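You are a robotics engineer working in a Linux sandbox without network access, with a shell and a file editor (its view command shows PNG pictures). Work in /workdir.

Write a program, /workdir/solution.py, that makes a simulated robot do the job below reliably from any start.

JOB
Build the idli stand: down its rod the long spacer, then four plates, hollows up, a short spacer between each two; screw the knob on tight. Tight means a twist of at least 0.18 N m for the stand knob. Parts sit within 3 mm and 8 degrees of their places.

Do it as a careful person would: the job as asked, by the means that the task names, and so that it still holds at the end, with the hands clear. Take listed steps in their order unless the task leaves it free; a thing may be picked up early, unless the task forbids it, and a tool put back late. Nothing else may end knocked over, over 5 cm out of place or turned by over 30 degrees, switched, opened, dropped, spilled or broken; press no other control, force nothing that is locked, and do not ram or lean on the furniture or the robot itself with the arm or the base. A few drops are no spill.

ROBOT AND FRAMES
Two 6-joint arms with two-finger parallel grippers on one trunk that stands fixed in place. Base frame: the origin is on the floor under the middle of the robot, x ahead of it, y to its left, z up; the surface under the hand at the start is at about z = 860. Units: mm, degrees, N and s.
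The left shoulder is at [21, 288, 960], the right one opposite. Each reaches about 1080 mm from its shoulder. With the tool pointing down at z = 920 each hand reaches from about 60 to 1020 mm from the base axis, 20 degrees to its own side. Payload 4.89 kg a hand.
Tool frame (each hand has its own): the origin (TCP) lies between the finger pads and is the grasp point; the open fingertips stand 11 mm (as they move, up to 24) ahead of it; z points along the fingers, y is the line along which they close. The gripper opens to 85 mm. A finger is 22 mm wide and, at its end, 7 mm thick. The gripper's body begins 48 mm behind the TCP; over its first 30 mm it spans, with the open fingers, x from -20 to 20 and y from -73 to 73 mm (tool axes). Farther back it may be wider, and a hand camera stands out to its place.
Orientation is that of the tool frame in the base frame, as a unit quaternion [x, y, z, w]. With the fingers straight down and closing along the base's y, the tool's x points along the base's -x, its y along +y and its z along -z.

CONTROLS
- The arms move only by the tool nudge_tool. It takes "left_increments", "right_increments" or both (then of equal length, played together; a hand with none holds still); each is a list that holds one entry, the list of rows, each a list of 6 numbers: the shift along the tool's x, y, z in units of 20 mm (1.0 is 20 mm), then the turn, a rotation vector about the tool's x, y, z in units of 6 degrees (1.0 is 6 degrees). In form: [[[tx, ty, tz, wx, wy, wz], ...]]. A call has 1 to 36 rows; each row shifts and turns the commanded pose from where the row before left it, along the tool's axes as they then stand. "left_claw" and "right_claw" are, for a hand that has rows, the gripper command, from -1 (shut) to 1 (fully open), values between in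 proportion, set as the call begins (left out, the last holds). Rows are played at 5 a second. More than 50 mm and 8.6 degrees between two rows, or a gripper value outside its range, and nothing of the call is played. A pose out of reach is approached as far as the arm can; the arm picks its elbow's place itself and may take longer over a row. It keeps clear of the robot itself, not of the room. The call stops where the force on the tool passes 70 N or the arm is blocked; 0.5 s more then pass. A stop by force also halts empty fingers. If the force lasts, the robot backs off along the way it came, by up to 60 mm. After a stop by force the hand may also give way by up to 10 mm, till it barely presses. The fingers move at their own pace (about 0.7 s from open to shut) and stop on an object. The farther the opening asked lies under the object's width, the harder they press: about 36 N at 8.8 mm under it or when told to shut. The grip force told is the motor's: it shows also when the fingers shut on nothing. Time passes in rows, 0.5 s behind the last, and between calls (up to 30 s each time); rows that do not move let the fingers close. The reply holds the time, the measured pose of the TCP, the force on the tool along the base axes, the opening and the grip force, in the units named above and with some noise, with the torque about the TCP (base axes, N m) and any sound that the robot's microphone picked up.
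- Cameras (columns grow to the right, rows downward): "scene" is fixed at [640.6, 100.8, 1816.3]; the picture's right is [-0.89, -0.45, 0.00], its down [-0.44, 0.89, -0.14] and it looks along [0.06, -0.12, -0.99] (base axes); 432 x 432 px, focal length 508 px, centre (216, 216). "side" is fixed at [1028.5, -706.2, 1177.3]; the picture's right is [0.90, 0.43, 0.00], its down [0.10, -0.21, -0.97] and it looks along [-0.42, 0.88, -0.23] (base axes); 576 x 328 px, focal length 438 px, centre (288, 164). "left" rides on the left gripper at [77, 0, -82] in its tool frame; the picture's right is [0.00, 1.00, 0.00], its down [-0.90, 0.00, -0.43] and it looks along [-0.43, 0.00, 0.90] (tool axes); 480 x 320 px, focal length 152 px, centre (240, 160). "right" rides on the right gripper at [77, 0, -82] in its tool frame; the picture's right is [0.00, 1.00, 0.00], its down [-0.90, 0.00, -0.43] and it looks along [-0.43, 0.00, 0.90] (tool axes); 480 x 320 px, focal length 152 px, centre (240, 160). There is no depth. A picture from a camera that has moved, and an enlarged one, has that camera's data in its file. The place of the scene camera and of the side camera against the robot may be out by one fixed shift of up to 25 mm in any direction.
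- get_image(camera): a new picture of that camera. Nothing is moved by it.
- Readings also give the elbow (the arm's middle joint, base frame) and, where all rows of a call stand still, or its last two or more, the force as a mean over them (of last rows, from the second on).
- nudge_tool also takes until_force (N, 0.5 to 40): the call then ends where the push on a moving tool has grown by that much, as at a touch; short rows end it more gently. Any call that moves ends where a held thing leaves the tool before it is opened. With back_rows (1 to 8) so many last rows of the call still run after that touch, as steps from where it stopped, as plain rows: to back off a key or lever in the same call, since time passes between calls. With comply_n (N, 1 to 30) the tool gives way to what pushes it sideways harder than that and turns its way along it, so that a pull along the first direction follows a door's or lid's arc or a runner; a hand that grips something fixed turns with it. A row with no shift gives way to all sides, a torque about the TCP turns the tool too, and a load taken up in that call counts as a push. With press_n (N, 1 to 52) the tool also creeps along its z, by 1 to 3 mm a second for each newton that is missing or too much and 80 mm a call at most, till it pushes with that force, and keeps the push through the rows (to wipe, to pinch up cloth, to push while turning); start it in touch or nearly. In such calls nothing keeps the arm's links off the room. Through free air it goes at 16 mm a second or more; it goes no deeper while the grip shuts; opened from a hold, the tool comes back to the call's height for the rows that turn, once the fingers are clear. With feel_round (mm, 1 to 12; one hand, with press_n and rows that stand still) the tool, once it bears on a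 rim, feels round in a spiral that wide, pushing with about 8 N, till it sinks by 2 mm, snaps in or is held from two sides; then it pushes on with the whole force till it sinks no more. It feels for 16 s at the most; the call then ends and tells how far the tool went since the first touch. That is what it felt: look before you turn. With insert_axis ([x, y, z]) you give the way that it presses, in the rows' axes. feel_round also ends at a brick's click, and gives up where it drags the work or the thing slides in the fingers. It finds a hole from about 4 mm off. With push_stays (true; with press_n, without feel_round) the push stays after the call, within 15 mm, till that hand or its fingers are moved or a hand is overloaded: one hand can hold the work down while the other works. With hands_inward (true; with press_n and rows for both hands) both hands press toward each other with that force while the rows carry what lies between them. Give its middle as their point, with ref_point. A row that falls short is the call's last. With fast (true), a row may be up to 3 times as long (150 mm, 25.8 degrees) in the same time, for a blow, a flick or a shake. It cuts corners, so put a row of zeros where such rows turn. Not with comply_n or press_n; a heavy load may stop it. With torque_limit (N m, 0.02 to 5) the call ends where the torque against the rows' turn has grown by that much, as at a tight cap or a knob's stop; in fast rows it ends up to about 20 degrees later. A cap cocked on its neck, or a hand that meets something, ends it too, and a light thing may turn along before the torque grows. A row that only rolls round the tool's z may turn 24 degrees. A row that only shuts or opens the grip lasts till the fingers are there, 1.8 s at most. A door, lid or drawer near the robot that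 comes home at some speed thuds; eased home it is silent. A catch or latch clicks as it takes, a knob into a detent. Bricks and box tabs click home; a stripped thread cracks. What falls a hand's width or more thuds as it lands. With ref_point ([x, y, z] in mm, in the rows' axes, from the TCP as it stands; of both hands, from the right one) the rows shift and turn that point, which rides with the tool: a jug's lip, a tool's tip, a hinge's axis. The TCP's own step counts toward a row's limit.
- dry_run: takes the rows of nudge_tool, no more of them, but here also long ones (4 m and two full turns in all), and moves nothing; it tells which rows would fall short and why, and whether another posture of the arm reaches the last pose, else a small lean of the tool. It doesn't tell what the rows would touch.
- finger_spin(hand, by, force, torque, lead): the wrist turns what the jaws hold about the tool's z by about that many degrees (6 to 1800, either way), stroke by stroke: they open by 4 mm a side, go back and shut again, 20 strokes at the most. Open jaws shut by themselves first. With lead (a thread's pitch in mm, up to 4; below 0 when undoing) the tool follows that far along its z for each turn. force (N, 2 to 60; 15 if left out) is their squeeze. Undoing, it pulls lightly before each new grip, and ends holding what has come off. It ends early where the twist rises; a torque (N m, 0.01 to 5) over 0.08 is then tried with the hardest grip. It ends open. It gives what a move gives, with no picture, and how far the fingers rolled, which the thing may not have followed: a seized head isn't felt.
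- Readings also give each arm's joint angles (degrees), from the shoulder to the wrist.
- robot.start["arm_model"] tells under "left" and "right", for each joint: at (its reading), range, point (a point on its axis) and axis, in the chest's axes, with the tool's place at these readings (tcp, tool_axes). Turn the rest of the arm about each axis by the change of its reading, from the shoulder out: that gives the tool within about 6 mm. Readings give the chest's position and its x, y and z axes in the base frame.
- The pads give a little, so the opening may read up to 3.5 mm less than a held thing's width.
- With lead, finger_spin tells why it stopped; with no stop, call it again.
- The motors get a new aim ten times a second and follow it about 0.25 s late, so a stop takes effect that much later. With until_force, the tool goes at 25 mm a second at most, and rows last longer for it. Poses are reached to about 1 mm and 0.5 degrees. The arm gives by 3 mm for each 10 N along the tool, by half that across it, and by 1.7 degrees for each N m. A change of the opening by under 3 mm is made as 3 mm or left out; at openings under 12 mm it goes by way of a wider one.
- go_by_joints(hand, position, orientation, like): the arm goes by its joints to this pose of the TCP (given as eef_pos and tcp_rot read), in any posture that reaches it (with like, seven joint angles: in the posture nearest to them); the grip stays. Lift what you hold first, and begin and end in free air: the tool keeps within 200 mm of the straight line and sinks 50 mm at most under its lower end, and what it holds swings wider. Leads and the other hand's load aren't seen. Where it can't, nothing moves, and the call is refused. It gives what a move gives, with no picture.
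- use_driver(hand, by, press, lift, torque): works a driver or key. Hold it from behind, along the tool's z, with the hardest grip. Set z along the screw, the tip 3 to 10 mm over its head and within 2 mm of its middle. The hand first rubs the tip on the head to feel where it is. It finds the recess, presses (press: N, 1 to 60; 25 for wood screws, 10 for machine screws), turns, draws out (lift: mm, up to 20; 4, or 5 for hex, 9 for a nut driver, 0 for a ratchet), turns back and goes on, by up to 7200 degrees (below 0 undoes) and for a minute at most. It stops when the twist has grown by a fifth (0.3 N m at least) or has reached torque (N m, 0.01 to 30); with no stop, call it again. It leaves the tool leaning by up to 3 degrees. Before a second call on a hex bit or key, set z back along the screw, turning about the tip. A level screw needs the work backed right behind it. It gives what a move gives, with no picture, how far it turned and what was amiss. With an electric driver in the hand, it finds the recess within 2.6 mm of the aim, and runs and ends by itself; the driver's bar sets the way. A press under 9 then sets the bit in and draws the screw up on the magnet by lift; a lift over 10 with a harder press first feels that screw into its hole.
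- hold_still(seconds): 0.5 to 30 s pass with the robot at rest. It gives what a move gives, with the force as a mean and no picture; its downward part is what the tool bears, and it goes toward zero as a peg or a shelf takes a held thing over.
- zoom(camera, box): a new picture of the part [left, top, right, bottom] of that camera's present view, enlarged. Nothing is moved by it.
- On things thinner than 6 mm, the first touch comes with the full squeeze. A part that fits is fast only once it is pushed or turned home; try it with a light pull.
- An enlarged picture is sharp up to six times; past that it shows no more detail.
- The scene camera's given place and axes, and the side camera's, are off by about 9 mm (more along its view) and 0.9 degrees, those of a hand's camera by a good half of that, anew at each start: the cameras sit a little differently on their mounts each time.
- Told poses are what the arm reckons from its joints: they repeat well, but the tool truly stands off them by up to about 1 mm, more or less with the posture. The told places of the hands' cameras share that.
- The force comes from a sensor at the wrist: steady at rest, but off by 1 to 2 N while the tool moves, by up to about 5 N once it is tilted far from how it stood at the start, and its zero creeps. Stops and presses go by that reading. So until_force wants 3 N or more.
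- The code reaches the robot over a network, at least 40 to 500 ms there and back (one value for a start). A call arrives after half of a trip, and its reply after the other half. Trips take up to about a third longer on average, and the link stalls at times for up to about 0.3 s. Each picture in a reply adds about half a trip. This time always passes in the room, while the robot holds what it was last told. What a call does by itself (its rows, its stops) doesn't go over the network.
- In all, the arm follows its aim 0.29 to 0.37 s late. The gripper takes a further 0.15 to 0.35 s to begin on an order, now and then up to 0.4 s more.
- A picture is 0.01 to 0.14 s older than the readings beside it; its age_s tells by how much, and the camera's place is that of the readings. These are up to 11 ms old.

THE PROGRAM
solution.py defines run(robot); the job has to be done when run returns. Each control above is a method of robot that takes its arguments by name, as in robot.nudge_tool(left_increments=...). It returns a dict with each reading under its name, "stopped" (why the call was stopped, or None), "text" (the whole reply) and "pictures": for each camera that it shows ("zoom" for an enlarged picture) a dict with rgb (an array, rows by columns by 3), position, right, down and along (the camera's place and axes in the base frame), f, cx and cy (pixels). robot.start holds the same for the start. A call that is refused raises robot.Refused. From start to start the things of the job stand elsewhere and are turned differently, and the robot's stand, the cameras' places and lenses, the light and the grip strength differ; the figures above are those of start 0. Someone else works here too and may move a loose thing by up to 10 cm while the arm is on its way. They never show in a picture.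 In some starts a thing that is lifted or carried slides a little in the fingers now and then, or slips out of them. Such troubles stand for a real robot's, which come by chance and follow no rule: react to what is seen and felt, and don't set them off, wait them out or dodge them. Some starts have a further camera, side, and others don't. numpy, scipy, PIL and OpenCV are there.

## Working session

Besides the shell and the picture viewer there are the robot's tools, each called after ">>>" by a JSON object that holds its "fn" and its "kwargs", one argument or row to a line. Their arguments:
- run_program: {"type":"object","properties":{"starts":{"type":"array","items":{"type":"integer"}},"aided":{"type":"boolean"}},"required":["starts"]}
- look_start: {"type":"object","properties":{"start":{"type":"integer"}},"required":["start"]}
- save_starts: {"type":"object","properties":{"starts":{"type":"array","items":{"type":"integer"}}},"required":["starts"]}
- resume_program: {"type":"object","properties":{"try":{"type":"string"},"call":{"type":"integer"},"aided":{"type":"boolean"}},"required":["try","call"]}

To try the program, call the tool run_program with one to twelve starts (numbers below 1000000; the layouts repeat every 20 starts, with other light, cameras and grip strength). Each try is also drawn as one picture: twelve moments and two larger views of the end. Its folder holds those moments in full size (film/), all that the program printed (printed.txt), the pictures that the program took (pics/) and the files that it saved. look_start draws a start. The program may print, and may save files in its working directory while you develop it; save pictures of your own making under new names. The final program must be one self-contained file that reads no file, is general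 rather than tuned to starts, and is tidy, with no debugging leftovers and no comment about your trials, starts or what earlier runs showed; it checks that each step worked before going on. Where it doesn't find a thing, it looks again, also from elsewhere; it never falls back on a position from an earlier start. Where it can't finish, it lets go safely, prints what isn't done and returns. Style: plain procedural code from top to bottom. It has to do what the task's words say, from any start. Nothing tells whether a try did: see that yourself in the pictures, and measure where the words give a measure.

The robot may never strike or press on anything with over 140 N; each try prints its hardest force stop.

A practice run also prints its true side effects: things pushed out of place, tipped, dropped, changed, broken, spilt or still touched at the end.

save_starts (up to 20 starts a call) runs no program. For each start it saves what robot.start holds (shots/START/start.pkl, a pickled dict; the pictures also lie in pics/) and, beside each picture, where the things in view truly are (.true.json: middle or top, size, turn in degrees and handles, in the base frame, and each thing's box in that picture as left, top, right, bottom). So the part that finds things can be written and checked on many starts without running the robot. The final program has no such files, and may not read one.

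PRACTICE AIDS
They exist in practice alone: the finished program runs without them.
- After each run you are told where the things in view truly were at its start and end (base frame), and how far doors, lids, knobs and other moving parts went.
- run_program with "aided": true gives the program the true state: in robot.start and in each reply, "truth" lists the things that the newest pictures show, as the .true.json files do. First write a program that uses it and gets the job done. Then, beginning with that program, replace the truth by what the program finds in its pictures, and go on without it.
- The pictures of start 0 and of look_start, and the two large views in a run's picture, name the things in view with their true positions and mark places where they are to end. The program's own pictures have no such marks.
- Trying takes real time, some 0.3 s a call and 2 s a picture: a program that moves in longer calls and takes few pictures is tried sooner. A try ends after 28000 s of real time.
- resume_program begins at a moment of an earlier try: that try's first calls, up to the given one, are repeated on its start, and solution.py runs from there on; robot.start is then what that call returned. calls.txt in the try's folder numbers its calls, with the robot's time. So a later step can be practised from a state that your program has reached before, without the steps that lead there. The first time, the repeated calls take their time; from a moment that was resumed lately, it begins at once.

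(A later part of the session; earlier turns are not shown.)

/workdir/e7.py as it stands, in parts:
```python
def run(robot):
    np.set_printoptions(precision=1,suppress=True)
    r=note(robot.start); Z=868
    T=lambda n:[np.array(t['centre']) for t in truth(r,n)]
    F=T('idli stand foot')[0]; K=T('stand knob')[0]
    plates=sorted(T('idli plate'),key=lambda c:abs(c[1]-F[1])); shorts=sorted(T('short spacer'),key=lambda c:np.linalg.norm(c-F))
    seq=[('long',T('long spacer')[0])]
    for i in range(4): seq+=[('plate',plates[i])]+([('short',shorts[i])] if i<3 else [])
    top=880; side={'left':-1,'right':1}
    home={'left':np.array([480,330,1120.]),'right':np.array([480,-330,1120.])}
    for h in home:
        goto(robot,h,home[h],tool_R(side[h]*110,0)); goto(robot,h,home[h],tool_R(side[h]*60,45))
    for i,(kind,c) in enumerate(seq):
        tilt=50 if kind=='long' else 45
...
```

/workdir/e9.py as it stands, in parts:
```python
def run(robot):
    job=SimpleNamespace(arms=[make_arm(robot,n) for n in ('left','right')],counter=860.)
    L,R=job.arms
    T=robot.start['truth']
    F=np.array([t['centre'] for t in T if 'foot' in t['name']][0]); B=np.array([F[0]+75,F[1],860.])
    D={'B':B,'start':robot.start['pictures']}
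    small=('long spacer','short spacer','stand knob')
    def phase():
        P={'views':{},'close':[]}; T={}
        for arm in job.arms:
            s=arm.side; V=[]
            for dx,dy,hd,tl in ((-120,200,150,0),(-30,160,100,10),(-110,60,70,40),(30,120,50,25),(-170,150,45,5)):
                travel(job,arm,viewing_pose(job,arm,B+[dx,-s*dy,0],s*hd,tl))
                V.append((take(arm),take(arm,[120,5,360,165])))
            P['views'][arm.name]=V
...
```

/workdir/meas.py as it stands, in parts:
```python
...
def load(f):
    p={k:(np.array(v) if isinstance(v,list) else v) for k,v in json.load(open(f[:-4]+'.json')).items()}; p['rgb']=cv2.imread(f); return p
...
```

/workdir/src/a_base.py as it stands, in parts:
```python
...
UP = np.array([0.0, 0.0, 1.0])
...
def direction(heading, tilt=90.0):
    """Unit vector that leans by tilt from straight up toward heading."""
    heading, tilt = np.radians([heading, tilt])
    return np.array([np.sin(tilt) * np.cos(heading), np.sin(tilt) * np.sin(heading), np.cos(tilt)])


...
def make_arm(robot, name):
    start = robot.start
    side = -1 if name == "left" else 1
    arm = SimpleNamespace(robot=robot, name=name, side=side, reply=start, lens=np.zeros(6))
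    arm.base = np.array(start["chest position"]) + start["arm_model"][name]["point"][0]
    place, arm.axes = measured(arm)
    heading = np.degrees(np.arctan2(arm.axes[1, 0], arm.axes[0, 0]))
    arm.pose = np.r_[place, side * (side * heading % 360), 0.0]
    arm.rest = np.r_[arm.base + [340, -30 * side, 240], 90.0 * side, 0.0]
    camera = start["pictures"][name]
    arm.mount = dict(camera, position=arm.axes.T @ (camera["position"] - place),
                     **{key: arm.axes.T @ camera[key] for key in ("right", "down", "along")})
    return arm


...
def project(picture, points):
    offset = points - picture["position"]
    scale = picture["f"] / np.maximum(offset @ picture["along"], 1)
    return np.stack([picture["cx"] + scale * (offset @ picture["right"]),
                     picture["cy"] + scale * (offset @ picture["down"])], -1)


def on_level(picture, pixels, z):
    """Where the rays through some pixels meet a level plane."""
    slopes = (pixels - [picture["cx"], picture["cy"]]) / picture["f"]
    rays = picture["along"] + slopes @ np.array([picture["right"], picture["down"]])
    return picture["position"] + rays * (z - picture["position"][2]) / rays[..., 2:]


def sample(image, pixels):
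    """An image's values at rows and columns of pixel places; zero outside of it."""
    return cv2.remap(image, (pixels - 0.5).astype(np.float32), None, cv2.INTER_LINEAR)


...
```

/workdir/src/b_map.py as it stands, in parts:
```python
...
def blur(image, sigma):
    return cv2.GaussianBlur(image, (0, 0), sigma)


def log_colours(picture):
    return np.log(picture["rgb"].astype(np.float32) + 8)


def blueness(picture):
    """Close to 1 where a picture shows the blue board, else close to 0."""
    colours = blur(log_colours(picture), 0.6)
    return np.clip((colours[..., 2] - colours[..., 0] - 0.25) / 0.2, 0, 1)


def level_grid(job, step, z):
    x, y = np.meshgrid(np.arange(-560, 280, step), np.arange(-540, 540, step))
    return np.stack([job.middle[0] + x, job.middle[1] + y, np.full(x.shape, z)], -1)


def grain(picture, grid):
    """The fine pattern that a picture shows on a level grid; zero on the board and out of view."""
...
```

View /workdir/v/m.png

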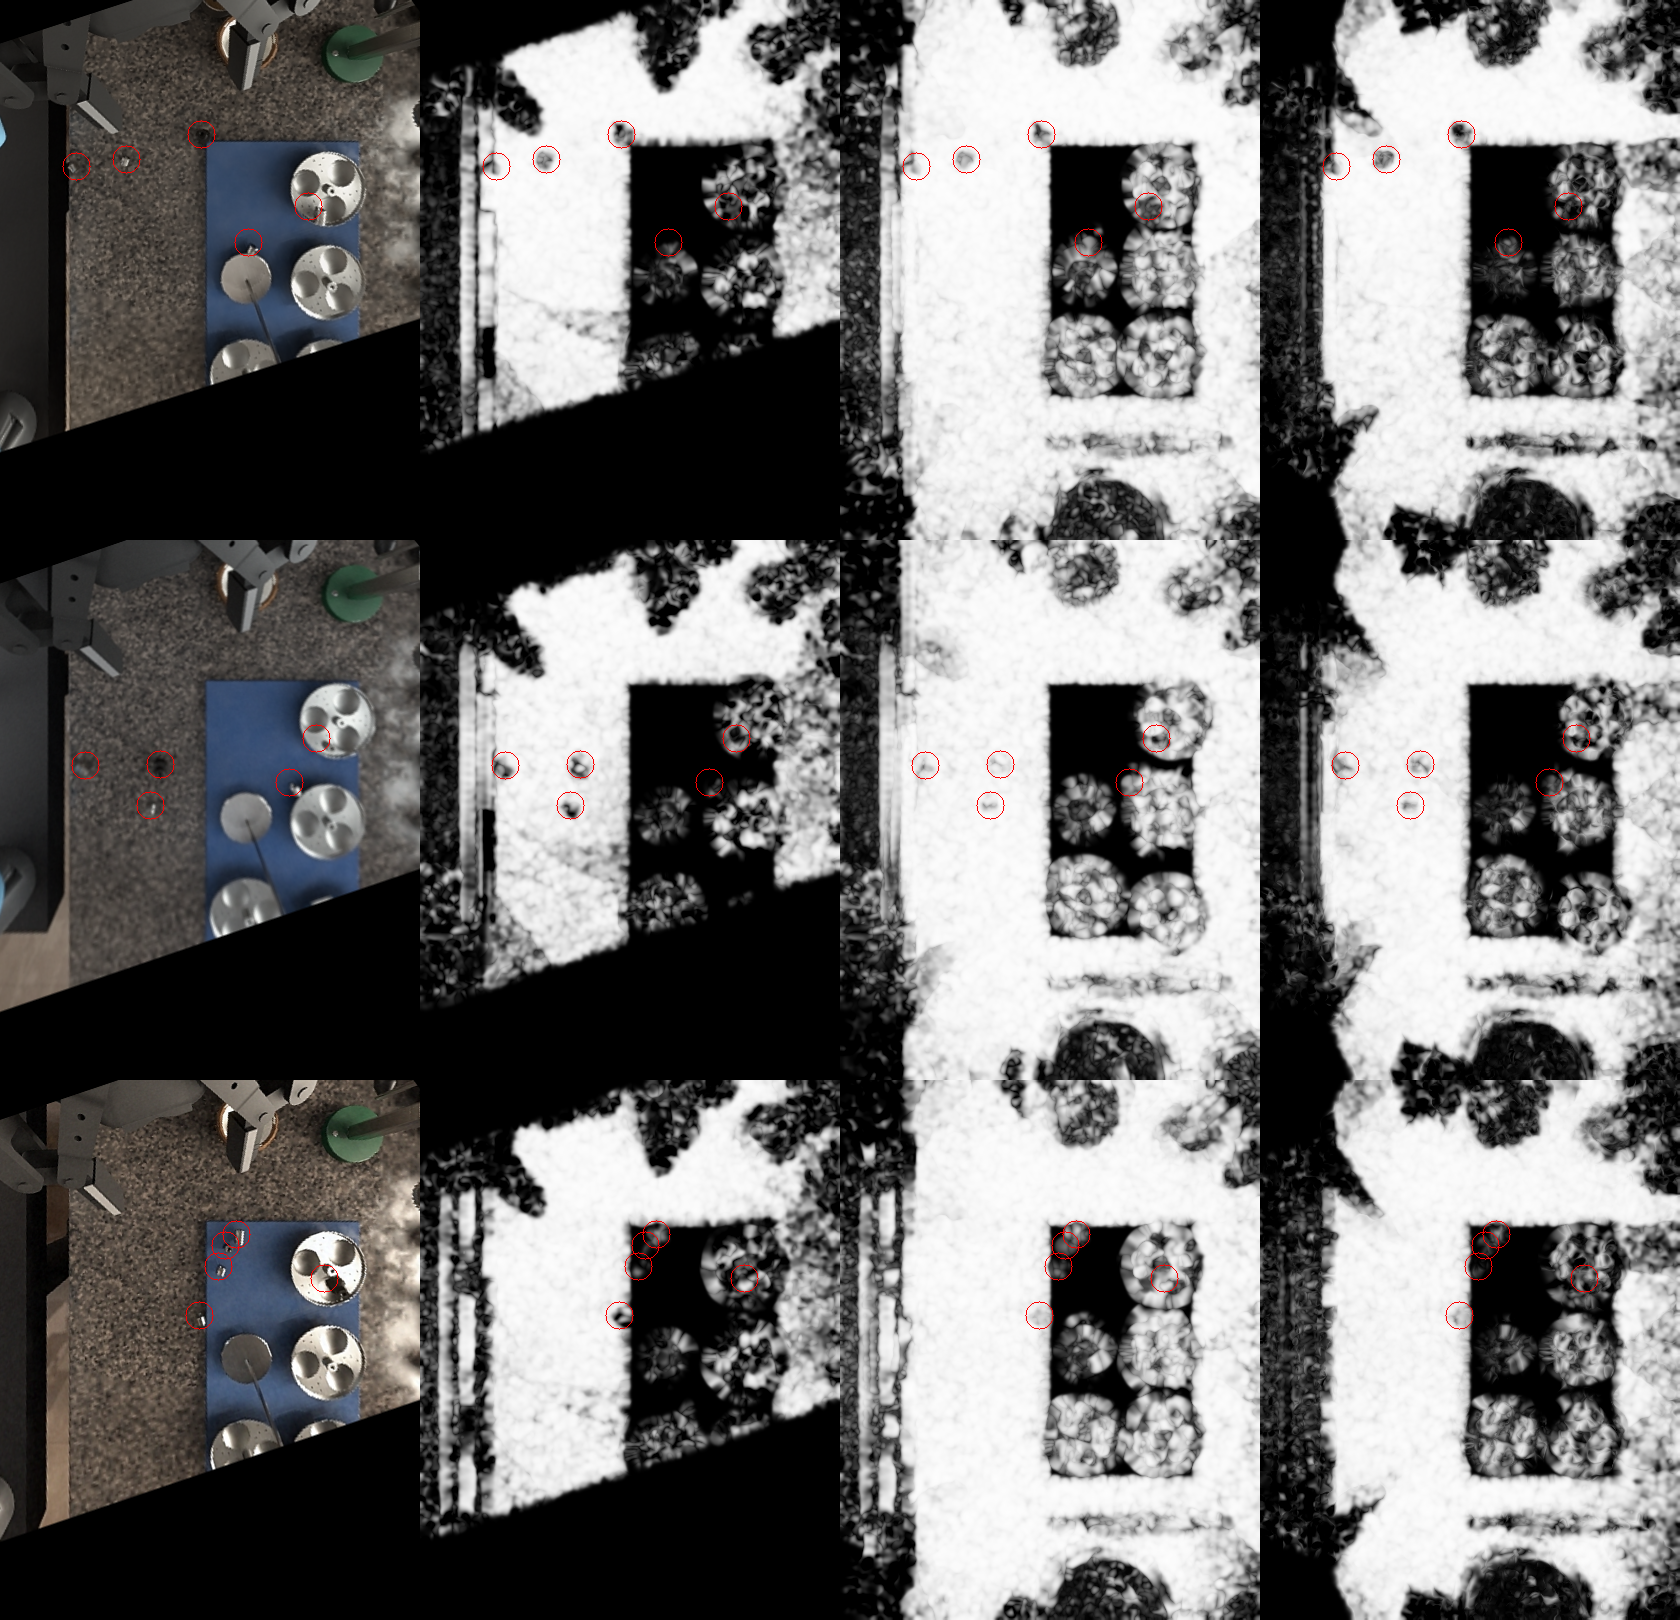

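```bash
cd /workdir && cat > src/c_fit.py <<'E'
# ---------------------------------------------------------------- round parts in pictures
# A part is given by its profile: (radius, height) corners, with the height counted from the part's middle.
# Each corner but the first and the last is a circular edge; upright walls show as outlines.

def spacer_profile(half):
    return ((3.4, 0), (3.4, 1.2 - half), (4.6, -half), (7.9, -half), (7.9, half), (4.6, half), (3.4, half - 1.2), (3.4, 0))


PROFILES = {
    "long spacer": spacer_profile(13),
    "short spacer": spacer_profile(7),
    "knob": ((0, -4), (3.1, -12.8), (4.4, -14), (8.9, -14), (8.9, -4), (14.1, -1), (14.1, 11), (0, 14)),
    "plate": ((60, 0), (69, 5), (60, 0), (0, 0)),
    "hub": ((8.9, 3), (8.9, 12), (4.3, 12), (3.4, 11), (3.4, 3)),
    "foot": ((0, -2), (47.5, 0), (0, 2)),
    "rod": ((2.9, -9), (2.9, -0.8), (2.1, 0), (0, 0)),
}


@lru_cache(maxsize=None)
def edges_seen(kind, slant):
    """Points on the edges that show from so many degrees off a part's axis, and the step along the edge at each."""
    profile = np.array(PROFILES[kind], float)
    points, steps = [], []
    for radius, height in profile[1:-1]:
        count = int(np.clip(3 * radius, 16, 48))
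        turn = np.arange(count) * 2 * np.pi / count
        points.append(np.c_[radius * np.cos(turn), radius * np.sin(turn), np.full(count, height)])
        steps.append(np.c_[-np.sin(turn), np.cos(turn), np.zeros(count)] * 2 * np.pi * radius / count)
    for (radius, low), (next_radius, high) in zip(profile, profile[1:]):
        if radius == next_radius and high > low + 3:
            wall = np.array([[0, side * radius, height] for side in (-1, 1) for height in np.arange(low + 1, high, 2)])
            points.append(wall)
            steps.append(np.tile(2 * UP, (len(wall), 1)))
    points, steps = np.vstack(points), np.vstack(steps)
    solid = cv2.fillPoly(np.zeros((400, 800), np.uint8), [np.int32(10 * (profile + [2, 20]))], 1)
    rays = points[:, None] + np.outer([0.7, 1.5, 3, 5, 8, 12, 18], direction(0, slant))
    section = np.stack([np.hypot(rays[..., 0], rays[..., 1]), rays[..., 2]], -1)
    hidden = sample(cv2.erode(solid, np.ones((5, 5))), 10 * (section + [2, 20])).any(1)
    return points[~hidden], steps[~hidden]


def edge_field(picture, spread):
    """Sharp edges of a picture, whatever their contrast, as doubled directions, spread over so many pixels."""
    fields = picture.setdefault("fields", {})
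    if not fields:
        colours = blur(log_colours(picture), 0.8)
        across, down = cv2.Sobel(colours, -1, 1, 0) / 8, cv2.Sobel(colours, -1, 0, 1) / 8
        doubled = np.dstack([(across ** 2 - down ** 2).mean(2), (2 * across * down).mean(2)])
        fields[0] = doubled / (blur(np.linalg.norm(doubled, axis=2), 2.5) + 2e-4)[..., None]
    spread = round(spread * 2) / 2
    if spread not in fields:
        fields[spread] = blur(fields[0], spread) * np.hypot(1, spread)
    return fields[spread]


def match(pictures, kind, middles, axis, spread):
    """How well a part's edges, with a tolerance of spread mm, are borne out at each of some places, and their length."""
    total, length = np.zeros(len(middles)), 0.0
    centre = middles.mean(0)
    for picture in pictures:
        eye = (picture["position"] - centre) / np.linalg.norm(picture["position"] - centre)
        sideways = np.cross(axis, eye + 1e-6)
        sideways /= np.linalg.norm(sideways)
        axes = np.array([np.cross(sideways, axis), sideways, axis])
        points, steps = (part @ axes for part in edges_seen(kind, 3 * round(np.degrees(np.arccos(axis @ eye)) / 3)))
        camera = np.array([picture[key] for key in ("right", "down", "along")])
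        scale = picture["f"] / np.maximum((centre - picture["position"]) @ camera[2], 50)
        run = (project(picture, centre + points + steps / 2) - project(picture, centre + points - steps / 2)) / scale
        run = run[:, 0] + 1j * run[:, 1]
        normals = -run ** 2 / (np.abs(run) + 1e-9)
        weights = np.float32([normals.real, normals.imag]).T.ravel()
        field = edge_field(picture, spread * scale)
        origins, points = np.float32((middles - picture["position"]) @ camera.T), np.float32(points @ camera.T)
        for first in range(0, len(middles), 4000):
            x, y, z = (origins[first:first + 4000, i, None] + points[:, i] for i in range(3))
            z = picture["f"] / np.maximum(z, 1)
            found = cv2.remap(field, x * z + (picture["cx"] - 0.5), y * z + (picture["cy"] - 0.5), cv2.INTER_LINEAR)
            total[first:first + 4000] += found.reshape(len(x), -1) @ weights
        length += np.abs(run).sum()
    return total / length, length / len(pictures)


def lattice(reach, step):
    """Shifts on a lattice that reaches so far along x, y and z."""
    lines = [np.arange(-(span // step), span // step + 1) * step for span in reach]
    return np.stack(np.meshgrid(*lines, indexing="ij"), -1).reshape(-1, 3)


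def refine(pictures, kind, middle, axis, free=(1, 1, 1), may_tilt=False):
    """Settles a part on the edges near a first guess; free tells along which of x, y and z it may shift."""
    for step in (1.2, 0.6, 0.3, 0.15):
        for _ in range(4):
            axes = [axis]
            if may_tilt:
                nudges = np.linalg.svd(axis[None])[2][1:] * step / (60 if kind == "plate" else 12)
                axes += [(axis + nudge) / np.linalg.norm(axis + nudge) for nudge in (*nudges, *-nudges)]
            middles = middle + lattice(free, 1) * step
            fits, lengths = zip(*(match(pictures, kind, middles, tried, 0.8 * step) for tried in axes))
            turn, shift = np.unravel_index(np.argmax(fits), (len(axes), len(middles)))
            middle, axis = middles[shift], axes[turn]
            if turn == 0 and shift == len(middles) // 2:
                break
    return SimpleNamespace(kind=kind, middle=middle, axis=axis, fit=fits[turn][shift], length=lengths[turn])


def fit_near(pictures, kind, middle, reach, axis=UP, may_tilt=False):
    """The best place for a part of known attitude within some reach of a first guess."""
    middles = middle + lattice(reach, 1.0)
    best = middles[match(pictures, kind, middles, axis, 0.6)[0].argmax()]
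    return refine(pictures, kind, best, axis, np.sign(reach), may_tilt)


def attitudes(kind):
    """Directions, about 15 degrees apart, in which a part's axis may point."""
    tilts = range(0, 181 if kind == "knob" else 91, 15)
    return [direction(heading, tilt) for tilt in tilts
            for heading in np.linspace(0, 360, max(1, round(24 * np.sin(np.radians(tilt)))), endpoint=False)]


def depth_under(kind, axis):
    """How far a part reaches down from its middle."""
    radii, heights = np.transpose(PROFILES[kind])
    return np.max(radii * np.hypot(*axis[:2]) - heights * axis[2])


def fit_loose(pictures, kind, spot, reach):
    """The best place and attitude for a small part that rests on something near a spot."""
    guesses = []
    for axis in attitudes(kind):
        middles = spot + depth_under(kind, axis) * UP + lattice(reach, 2.0)
        fits, length = match(pictures, kind, middles, axis, 1.2)
        guesses.append((fits.max() * np.sqrt(length), middles[fits.argmax()], axis))
    guesses.sort(key=lambda guess: -guess[0])
    parts = [refine(pictures, kind, middle, axis, may_tilt=True) for _, middle, axis in guesses[:5]]
    return max(parts, key=lambda part: part.fit * np.sqrt(part.length))
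E
sed -i '1s/.*/from functools import lru_cache\nfrom types import SimpleNamespace/' src/a_base.py
cat > ld.py <<'E'
import pickle,glob,time,sys,os
for _f in sorted(glob.glob('src/[a-z]_*.py')): exec(open(_f).read())
np.set_printoptions(precision=2,suppress=True,linewidth=200)
KIND={'stand knob':'knob','long spacer':'long spacer','short spacer':'short spacer','idli plate':'plate','idli stand foot':'foot'}
def tilt_of(a): return np.degrees(np.arccos(np.clip(a[2],-1,1)))
def draw(pic,part,col=(255,0,0),k=1,im=None):
    im=cv2.resize(pic['rgb'],None,fx=k,fy=k,interpolation=cv2.INTER_CUBIC) if im is None else im
    eye=pic['position']-part.middle; eye/=np.linalg.norm(eye); s=np.cross(part.axis,eye+1e-6); s/=np.linalg.norm(s)
    A=np.array([np.cross(s,part.axis),s,part.axis])
    P=edges_seen(part.kind,3*round(np.degrees(np.arccos(part.axis@eye))/3))[0]@A+part.middle
    for u,v in project(pic,P)*k: cv2.circle(im,(int(u),int(v)),0 if k==1 else 1,col,-1)
    return im
E
cat > t.py <<'E'
exec(open('ld.py').read())
rng=np.random.default_rng(0); rows=[]
for f in sorted(glob.glob('data/*.pkl')):
    D=pickle.load(open(f,'rb'))
    for ph in 'ab':
        for t,V in D[ph]['close']:
            c=np.array(t['centre']); k=KIND[t['name']]
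            fl=868 if c[2]>874.5 else 860
            spot=np.r_[c[:2]+rng.uniform(-6,6,2),fl+(6 if c[2]>883 or c[2]==879 else 0)]
            t0=time.time()
            R=[fit_loose(V[:3],kk,spot,(10,10,6 if spot[2]!=fl else 0)) for kk in('knob','long spacer','short spacer')]
            b=max(R,key=lambda p:p.fit*np.sqrt(p.length))
            print(f[5:7],ph,k[:5],t['tilt'],'|',b.kind[:5],round(tilt_of(b.axis)),b.middle-c,'fit %.2f'%b.fit,np.array([p.fit*np.sqrt(p.length) for p in R]),'%.1fs'%(time.time()-t0),'' if b.kind==k else 'WRONG')
E
python3 t.py
```

```text
23 a long  0 | long  1 [-0.36  0.44 -0.3 ] fit 1.39 [ 8.5  17.52 14.24] 0.8s 
23 a knob 180 | knob 179 [-0.51  0.5  -0.18] fit 1.13 [19.03  9.71  5.87] 0.8s 
23 b long  90 | long  90 [-0.54  0.65 -0.2 ] fit 1.18 [ 8.11 14.07 12.01] 0.9s 
23 b short 90 | short 89 [-0.42  0.6   0.19] fit 1.19 [ 6.65  9.64 12.82] 0.9s 
23 b knob 98 | knob 96 [ 0.07  0.32 -0.05] fit 1.04 [14.2   9.63 11.86] 1.6s 
24 a long  0 | long  1 [-0.06 -0.12 -0.9 ] fit 1.71 [ 8.9  21.35 18.84] 0.8s 
24 a knob 180 | knob 179 [ 0.04 -0.45 -0.18] fit 1.19 [20.02 10.89  6.31] 0.8s 
24 b long  90 | long  91 [-0.34  0.41 -0.3 ] fit 1.43 [11.43 16.92 13.08] 1.7s 
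24 b short 90 | short 95 [ 0.36 -0.45  0.15] fit 1.22 [ 6.29  8.63 13.67] 0.8s 
24 b short 90 | short 90 [-0.25 -0.18 -0.3 ] fit 1.37 [ 6.19 11.   14.91] 0.8s 
24 b short 90 | short 90 [-0.41 -0.51  0.15] fit 1.58 [ 5.51 11.44 17.91] 0.8s 
24 b knob 150 | knob 150 [-0.45 -0.48  0.12] fit 1.35 [22.46 10.82 12.21] 0.9s 
25 a long  0 | long  0 [-0.17 -0.4  -1.4 ] fit 1.49 [ 9.95 18.71 15.53] 0.9s 
25 a knob 0 | knob 2 [-0.43 -0.03 -1.92] fit 1.21 [15.64  6.76  4.46] 0.8s 
25 b long  90 | long  92 [-0.77 -0.69 -0.35] fit 1.13 [ 6.03 13.55 10.7 ] 0.8s 
25 b short 90 | short 91 [-0.19 -0.73 -0.3 ] fit 1.22 [ 7.68 10.73 13.59] 0.8s 
25 b short 0 | short 2 [-0.08 -0.89 -0.84] fit 1.35 [ 9.99 14.26 16.42] 1.8s 
25 b short 90 | short 92 [-0.15 -0.43 -0.45] fit 0.98 [ 5.64  6.75 10.55] 0.8s 
25 b knob 180 | knob 179 [-0.37 -0.23 -1.38] fit 1.19 [20.   10.44  6.7 ] 0.8s 
32 a long  0 | long  1 [-0.04  0.49 -0.05] fit 1.50 [ 7.75 18.76 13.27] 0.8s 
32 a knob 180 | knob 178 [0.51 0.66 0.12] fit 1.25 [21.04 10.44  6.43] 0.8s 
32 b long  90 | long  91 [-0.12 -0.4   0.4 ] fit 1.39 [ 9.06 16.98 10.63] 0.8s 
32 b short 90 | short 89 [-0.35  0.38  0.3 ] fit 1.48 [ 6.5  11.86 16.78] 0.7s 
32 b short 90 | short 89 [0.43 0.23 0.  ] fit 1.48 [ 7.55 12.19 16.56] 0.8s 
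32 b knob 162 | knob 161 [0.06 0.74 0.17] fit 1.17 [19.26 11.41 12.29] 1.6s 
34 a long  0 | long  1 [0.55 0.32 0.25] fit 1.63 [ 8.48 20.62 14.55] 0.8s 
34 a knob 67 | knob 65 [ 0.37  0.2  -0.34] fit 1.14 [15.27  6.44  5.88] 0.7s 
34 b long  0 | long  1 [ 0.13  1.1  -0.2 ] fit 1.60 [ 8.27 20.21 15.51] 0.8s 
34 b short 153 | short 27 [ 0.85  0.51 -0.64] fit 1.36 [ 6.79 14.27 16.94] 1.6s 
34 b short 90 | short 87 [1.07 0.77 0.6 ] fit 1.02 [ 5.53  6.59 10.79] 0.7s 
34 b knob 67 | knob 65 [ 0.55  0.38 -0.57] fit 1.10 [14.66  6.57  5.74] 0.7s 
37 a long  0 | long  1 [-0.46  0.81 -0.  ] fit 1.71 [ 9.3  21.49 18.52] 0.8s 
37 a knob 180 | knob 179 [-0.07  1.06 -0.48] fit 1.18 [19.94 10.06  7.11] 0.7s 
37 b long  0 | long  0 [-1.01  1.21 -0.65] fit 1.56 [ 8.93 19.6  16.85] 0.7s 
37 b short 90 | short 85 [-0.37  0.07  0.75] fit 1.10 [ 5.14  7.97 12.57] 0.6s 
37 b short 90 | short 91 [-0.6   1.43 -0.8 ] fit 1.24 [ 9.82  7.07 13.61] 1.2s 
37 b knob 180 | knob 179 [-0.52  1.21 -0.63] fit 1.36 [22.88 10.88  8.34] 0.6s 
```

```bash
cd /workdir && cat >> src/b_map.py <<'E'


def mark_bare(job, pictures):
    """Notes in each picture where it shows bare board, or bare counter: speckles that two more pictures share."""
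    grid = level_grid(job, 2.0, job.counter)
    grains = [grain(picture, grid) for picture in pictures]
    powers = [blur(pattern ** 2, 2.2) for pattern in grains]
    for picture, pattern, power in zip(pictures, grains, powers):
        likeness = np.sort([2 * blur(pattern * other, 2.2) / (power + strength + 2e-4)
                            for other, strength in zip(grains, powers) if other is not pattern], 0)[-2]
        rows, columns = np.indices(picture["rgb"].shape[:2]) + 0.5
        places = on_level(picture, np.dstack([columns, rows]), job.counter)
        counter = sample(np.clip((likeness - 0.6) / 0.25, 0, 1), (places - grid[0, 0])[..., :2] / 2 + 0.5)
        bare = np.maximum(counter, blueness(picture))
        picture["bare"] = np.dstack([bare, np.maximum(bare, rows < picture["cy"] + 0.05 * picture["f"])])


def see_through(pictures, points):
    """How many pictures see bare surface behind some points, and how many have them in view."""
    return np.moveaxis(sum(sample(picture["bare"], project(picture, points)) for picture in pictures), -1, 0)
E
cat > t.py <<'E'
exec(open('ld.py').read())
ims=[]
for n,ph in ((24,'b'),(25,'b'),(34,'a')):
    D=pickle.load(open(f'data/{n}.pkl','rb')); job=SimpleNamespace(middle=D['B'],counter=D['counter'])
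    P=[v[0] for h in('left','right') for v in D[ph]['views'][h]]
    t=time.time(); mark_bare(job,P); print(time.time()-t)
    row=[]
    for z in (12,22,34):
        grid=level_grid(job,2.,job.counter+z); a,b=see_through(P,grid); row.append((a+.3)/(b+.3))
    H=np.zeros(grid.shape[:2]); alive=np.ones(grid.shape[:2],bool)
    for z in range(10,210,10):
        a,b=see_through(P,level_grid(job,2.,job.counter+z)); alive&=a<1.2; H+=alive*10
    row.append(1-H/200)
    row=[cv2.cvtColor((np.clip(x,0,1)*255).astype(np.uint8),cv2.COLOR_GRAY2RGB) for x in row]
    for t in D[ph]['truth']:
        if 'spacer' in t['name'] or 'knob' in t['name']:
            for r in row: cv2.circle(r,tuple(((np.array(t['centre'])-grid[0,0])[:2]/2).astype(int).tolist()),14,(255,0,0),1)
    ims.append(np.hstack(row))
cv2.imwrite('v/m.png',np.vstack(ims)[...,::-1])
E
python3 t.py
```

```text
0.3810408115386963
0.3691987991333008
0.3468923568725586
```

View /workdir/v/m.png

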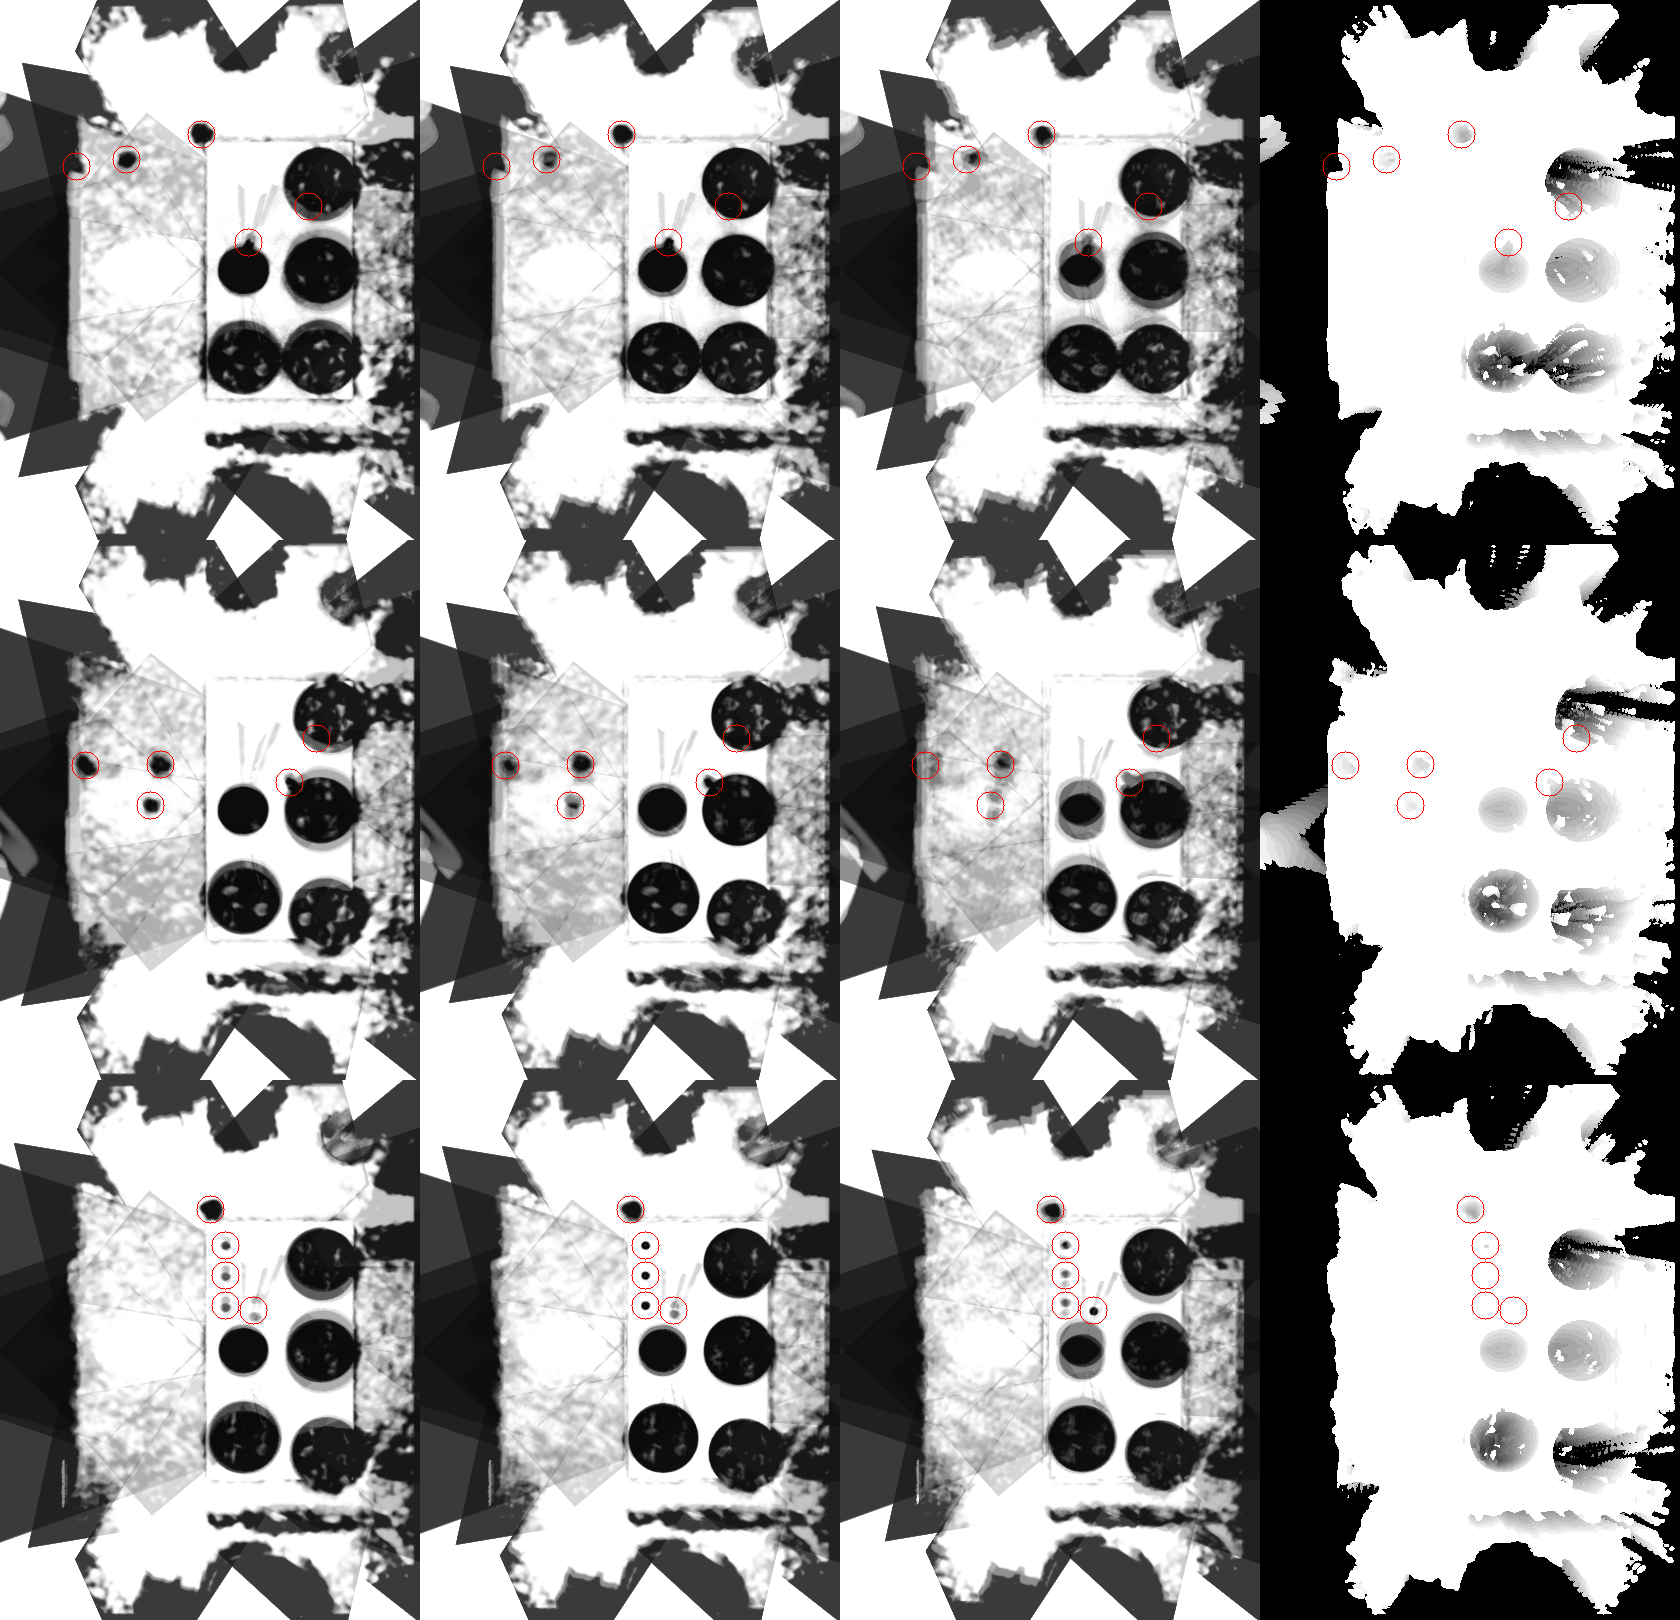

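```bash
cd /workdir && cat e6.py; cut -c1-200 runs/010_start6/printed.txt | head -70
```

```text
def tr(robot,cam='side'):
    t=robot.get_image(camera=cam)['truth']
    return [(q['name'][-4:],[int(v) for v in q['centre']],q.get('yaw')) for q in t if q['name'] in('stand knob','idli stand foot')]
def sh(r,tag):
    h='left'; print(tag,r['clock'],r[h+'_eef_pos'],'F',r[h+'_force'],'Tz',r[h+'_wrist_torque'][2],'op',r[h+'_opening'],'J7',r['left_joint angles'][6],(r['stopped'] or '')[:60],end=' ')
    base=('clock','left_','right_','chest','right joints','left joints','stopped')
    print([l[:150] for l in r['text'].split('\n') if not l.startswith(base)],end=' ')
def roll(robot,a,step,**kw):
    n=int(np.ceil(abs(a)/step)); return note(robot.nudge_tool(left_increments=[[[0,0,0,0,0,a/n/6]]*n],**kw))

def run(robot):
    np.set_printoptions(precision=1,suppress=True)
    r=note(robot.start); h='left'
    z0=r['left_eef_pos'][2]; turned=0
    def nud(rows,**kw): return note(robot.nudge_tool(left_increments=[rows],**kw))
    def regrip(log,j7):
        r=nud([[0]*6]*4,left_claw=40/42.5-1)
        if log: sh(r,' opened');print()
        r=roll(robot,r['left_joint angles'][6]-j7,24)
        if log: sh(r,' back');print()
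        r=nud([[0,0,(r['left_eef_pos'][2]-(z0-turned/360))/20,0,0,0]])
        r=nud([[0]*6],left_claw=-1)
        if log: sh(r,' shut');print(r['left_finger_force'])
        return r
    for k in range(10):
        j=r['left_joint angles'][6]
        r=roll(robot,j+160,15,press_n=10,torque_limit=0.12);sh(r,f'stroke{k}');print(tr(robot))
        turned+=j-r['left_joint angles'][6]
        if r['stopped']: break
        r=regrip(k<2,160)
    r=regrip(True,120);print(turned,tr(robot))
    for P in (10,20,30):
        for k in range(5):
            r=roll(robot,4,2,press_n=P,push_stays=True);sh(r,f'P{P}');print(tr(robot))
stroke0 459.5 [700.0, 102.3, 1051.8] F [-0.7, 0.5, 9.6] Tz 0.03 op 28.9 J7 -159.5  [] [('knob', [700, 102, 1031], -6.0), ('foot', [700, 102, 944], -90.0)]
 opened 462.8 [700.0, 102.2, 1051.8] F [0.1, -0.2, 0.3] Tz 0.01 op 40.5 J7 -159.6  [] 
 back 466.7 [700.1, 101.7, 1047.2] F [0.0, 0.1, -0.7] Tz 0.01 op 40.5 J7 159.9  [] 
 shut 469.9 [700.1, 102.0, 1052.0] F [0.8, -0.2, 0.7] Tz -0.04 op 28.9 J7 159.8  [] 41.9
stroke1 476.3 [700.3, 102.1, 1051.1] F [1.4, 1.5, 9.5] Tz 0.03 op 28.9 J7 -159.7  [] [('knob', [700, 102, 1030], 34.0), ('foot', [700, 102, 944], -90.0)]
 opened 479.6 [700.2, 101.9, 1051.2] F [0.4, -0.1, -0.8] Tz 0.0 op 40.1 J7 -159.9  [] 
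 back 483.5 [699.8, 101.7, 1046.1] F [-0.4, -0.7, 0.0] Tz 0.01 op 40.5 J7 159.8  [] 
 shut 486.6 [700.1, 101.9, 1051.2] F [0.7, 0.4, -0.4] Tz 0.0 op 28.9 J7 159.8  [] 41.9
stroke2 492.1 [700.3, 102.0, 1050.2] F [-0.9, 0.8, 10.8] Tz 0.03 op 28.9 J7 -159.7  [] [('knob', [700, 102, 1029], 74.0), ('foot', [700, 102, 944], -90.0)]
stroke3 509.4 [700.1, 101.7, 1049.4] F [0.6, 0.2, 9.6] Tz 0.04 op 28.9 J7 -159.6  [] [('knob', [700, 102, 1028], 115.0), ('foot', [700, 102, 944], -91.0)]
stroke4 525.2 [699.8, 101.7, 1048.0] F [-0.9, -0.2, 9.0] Tz 0.02 op 28.9 J7 -160.0  [] [('knob', [700, 102, 1027], 155.0), ('foot', [700, 102, 944], -91.0)]
stroke5 541.0 [700.2, 101.5, 1047.7] F [-1.1, 0.2, 10.0] Tz 0.02 op 28.6 J7 -159.5  [] [('knob', [700, 102, 1027], -165.0), ('foot', [700, 102, 944], -91.0)]
stroke6 557.3 [700.4, 101.6, 1046.7] F [0.1, 0.9, 0.3] Tz -0.06 op 28.9 J7 -126.7 stopped in row 21 (left hand): the torque grew by the amount [] [('knob', [700, 102, 1026], -91.0), ('foot', [700, 102
 opened 560.3 [700.3, 101.6, 1046.7] F [-0.9, -0.1, 0.1] Tz 0.0 op 40.5 J7 -125.7  [] 
 back 563.6 [700.2, 101.7, 1046.7] F [-0.4, -0.3, 0.0] Tz -0.01 op 40.5 J7 119.7  [] 
 shut 566.8 [700.2, 101.7, 1046.8] F [-0.1, -0.4, 0.1] Tz -0.01 op 28.9 J7 119.6  [] 41.8
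2159.2 [('knob', [700, 102, 1026], -90.0), ('foot', [700, 102, 944], -88.0)]
P10 569.0 [700.2, 101.7, 1046.8] F [-1.7, -0.2, 11.6] Tz 0.15 op 28.9 J7 116.3  [] [('knob', [700, 102, 1026], -94.0), ('foot', [700, 102, 944], -88.0)]
P10 571.1 [700.3, 101.7, 1046.8] F [-1.4, 0.2, 9.5] Tz 0.17 op 28.9 J7 112.2  [] [('knob', [700, 102, 1026], -98.0), ('foot', [700, 102, 944], -89.0)]
P10 573.2 [700.3, 101.7, 1046.8] F [-1.0, -0.2, 10.4] Tz 0.18 op 28.9 J7 108.3  [] [('knob', [700, 102, 1026], -102.0), ('foot', [700, 102, 944], -89.0)]
P10 575.3 [700.6, 101.7, 1046.8] F [-0.2, 0.4, 10.0] Tz 0.2 op 28.9 J7 104.4  [] [('knob', [701, 102, 1026], -106.0), ('foot', [701, 102, 944], -90.0)]
P10 577.4 [700.6, 101.6, 1046.8] F [-0.9, 0.3, 9.3] Tz 0.22 op 28.9 J7 100.3  [] [('knob', [701, 102, 1026], -110.0), ('foot', [701, 102, 944], -91.0)]
P20 579.5 [700.7, 101.7, 1046.7] F [-1.4, 1.3, 19.6] Tz 0.27 op 28.9 J7 96.4  [] [('knob', [701, 102, 1026], -113.0), ('foot', [701, 102, 944], -91.0)]
P20 581.5 [700.8, 101.6, 1046.7] F [-2.6, 0.8, 21.1] Tz 0.28 op 28.9 J7 92.5  [] [('knob', [701, 102, 1026], -117.0), ('foot', [701, 102, 944], -91.0)]
P20 583.7 [701.2, 101.9, 1046.4] F [-2.2, 1.4, 18.9] Tz 0.28 op 28.9 J7 88.5  [] [('knob', [701, 102, 1026], -121.0), ('foot', [701, 102, 944], -92.0)]
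P20 585.8 [701.3, 101.4, 1046.3] F [0.0, -1.1, 18.9] Tz 0.34 op 28.9 J7 84.4  [] [('knob', [701, 101, 1026], -124.0), ('foot', [701, 101, 944], -94.0)]
P20 587.8 [701.1, 101.6, 1046.3] F [-0.5, -1.0, 18.8] Tz 0.31 op 28.9 J7 80.5  [] [('knob', [701, 101, 1026], -128.0), ('foot', [701, 101, 944], -95.0)]
P30 589.9 [701.2, 101.7, 1045.9] F [-0.4, -0.8, 28.5] Tz 0.38 op 28.9 J7 76.6  [] [('knob', [701, 101, 1026], -130.0), ('foot', [701, 101, 944], -96.0)]
P30 592.0 [701.2, 101.8, 1045.9] F [-1.0, -0.6, 28.0] Tz 0.41 op 28.6 J7 72.7  [] [('knob', [701, 101, 1026], -132.0), ('foot', [701, 101, 944], -96.0)]
P30 594.0 [701.2, 101.7, 1044.4] F [-0.4, -0.2, 27.2] Tz 0.21 op 28.9 J7 68.3  [] [('knob', [701, 101, 1026], -133.0), ('foot', [701, 101, 944], -96.0)]
P30 596.1 [701.0, 101.5, 1042.9] F [1.7, -0.3, 25.5] Tz 0.23 op 28.9 J7 64.5  [] [('knob', [701, 101, 1026], -133.0), ('foot', [701, 101, 944], -96.0)]
P30 598.2 [701.0, 101.6, 1040.9] F [1.7, 0.6, 25.3] Tz 0.18 op 28.9 J7 60.4  [] [('knob', [701, 101, 1026], -133.0), ('foot', [701, 101, 944], -96.0)]
```

```bash
cd /workdir && cat > t.py <<'E'
exec(open('ld.py').read())
# measure plate / foot rings on the 2x zoom survey pictures
for n in (23,25,37):
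    D=pickle.load(open(f'data/{n}.pkl','rb'))
    P=[v[1] for h in('left','right') for v in D['a']['views'][h]]
    for name,rs,hs in(('idli plate',np.arange(60,71,.5),np.arange(-4,9,1.)),('idli stand foot',np.arange(43,50,.5),np.arange(-4,8,1.))):
        t=[t for t in D['a']['truth'] if t['name']==name][0]; c=np.array(t['centre']); c[2]=880 if 'plate' in name else 876
        Q=[p for p in P if (np.abs(project(p,c)-[240,160])<[170,100]).all()]
        S=np.zeros((len(hs),len(rs)))
        for i,h in enumerate(hs):
            for j,r in enumerate(rs):
                k=f'r{r}h{h}'; PROFILES[k]=((r,h-.01),(r,h),(r,h-.01)); S[i,j]=match(Q,k,c+lattice((1,1,0),.5),UP,.3)[0].max()
        pk=np.argwhere((S==ndimage.maximum_filter(S,3))&(S>.4))
        print(n,name,len(Q),[(float(rs[j]),float(hs[i]),round(float(S[i,j]),2)) for i,j in pk])
    F,V=D['rod']
    r=fit_near(V,'rod',F+[0,0,77.5],(8,8,4)); print('rod',r.middle-F,r.fit,[round(fit_near([v],'rod',F+[0,0,77.5],(8,8,0)).fit,2) for v in V],fit_near(V,'rod',F+[20,0,77.5],(8,8,4)).fit)
E
python3 t.py
```

```text
23 idli plate 5 [(65.0, -1.0, 1.04), (69.5, 2.0, 2.41)]
23 idli stand foot 4 [(48.5, -1.0, 2.09)]
rod [-0.3  -0.5  77.75] 0.7403827311254326 [np.float64(1.21), np.float64(0.59), np.float64(1.03)] 0.2934534181830315
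25 idli plate 5 [(65.0, 0.0, 1.03), (69.5, 4.0, 2.56)]
25 idli stand foot 4 [(48.5, -1.0, 2.41)]
rod [ 0.3  -1.45 76.4 ] 1.0617560102159977 [np.float64(1.24), np.float64(0.72), np.float64(1.14)] 0.27704439183955576
37 idli plate 5 [(68.5, -4.0, 1.11), (65.0, 0.0, 1.07), (69.5, 3.0, 2.49)]
37 idli stand foot 4 [(48.0, 0.0, 2.25)]
rod [-0.7   0.7  76.25] 1.2632147303459642 [np.float64(1.38), np.float64(1.05), np.float64(1.2)] 0.2500642594862719
```

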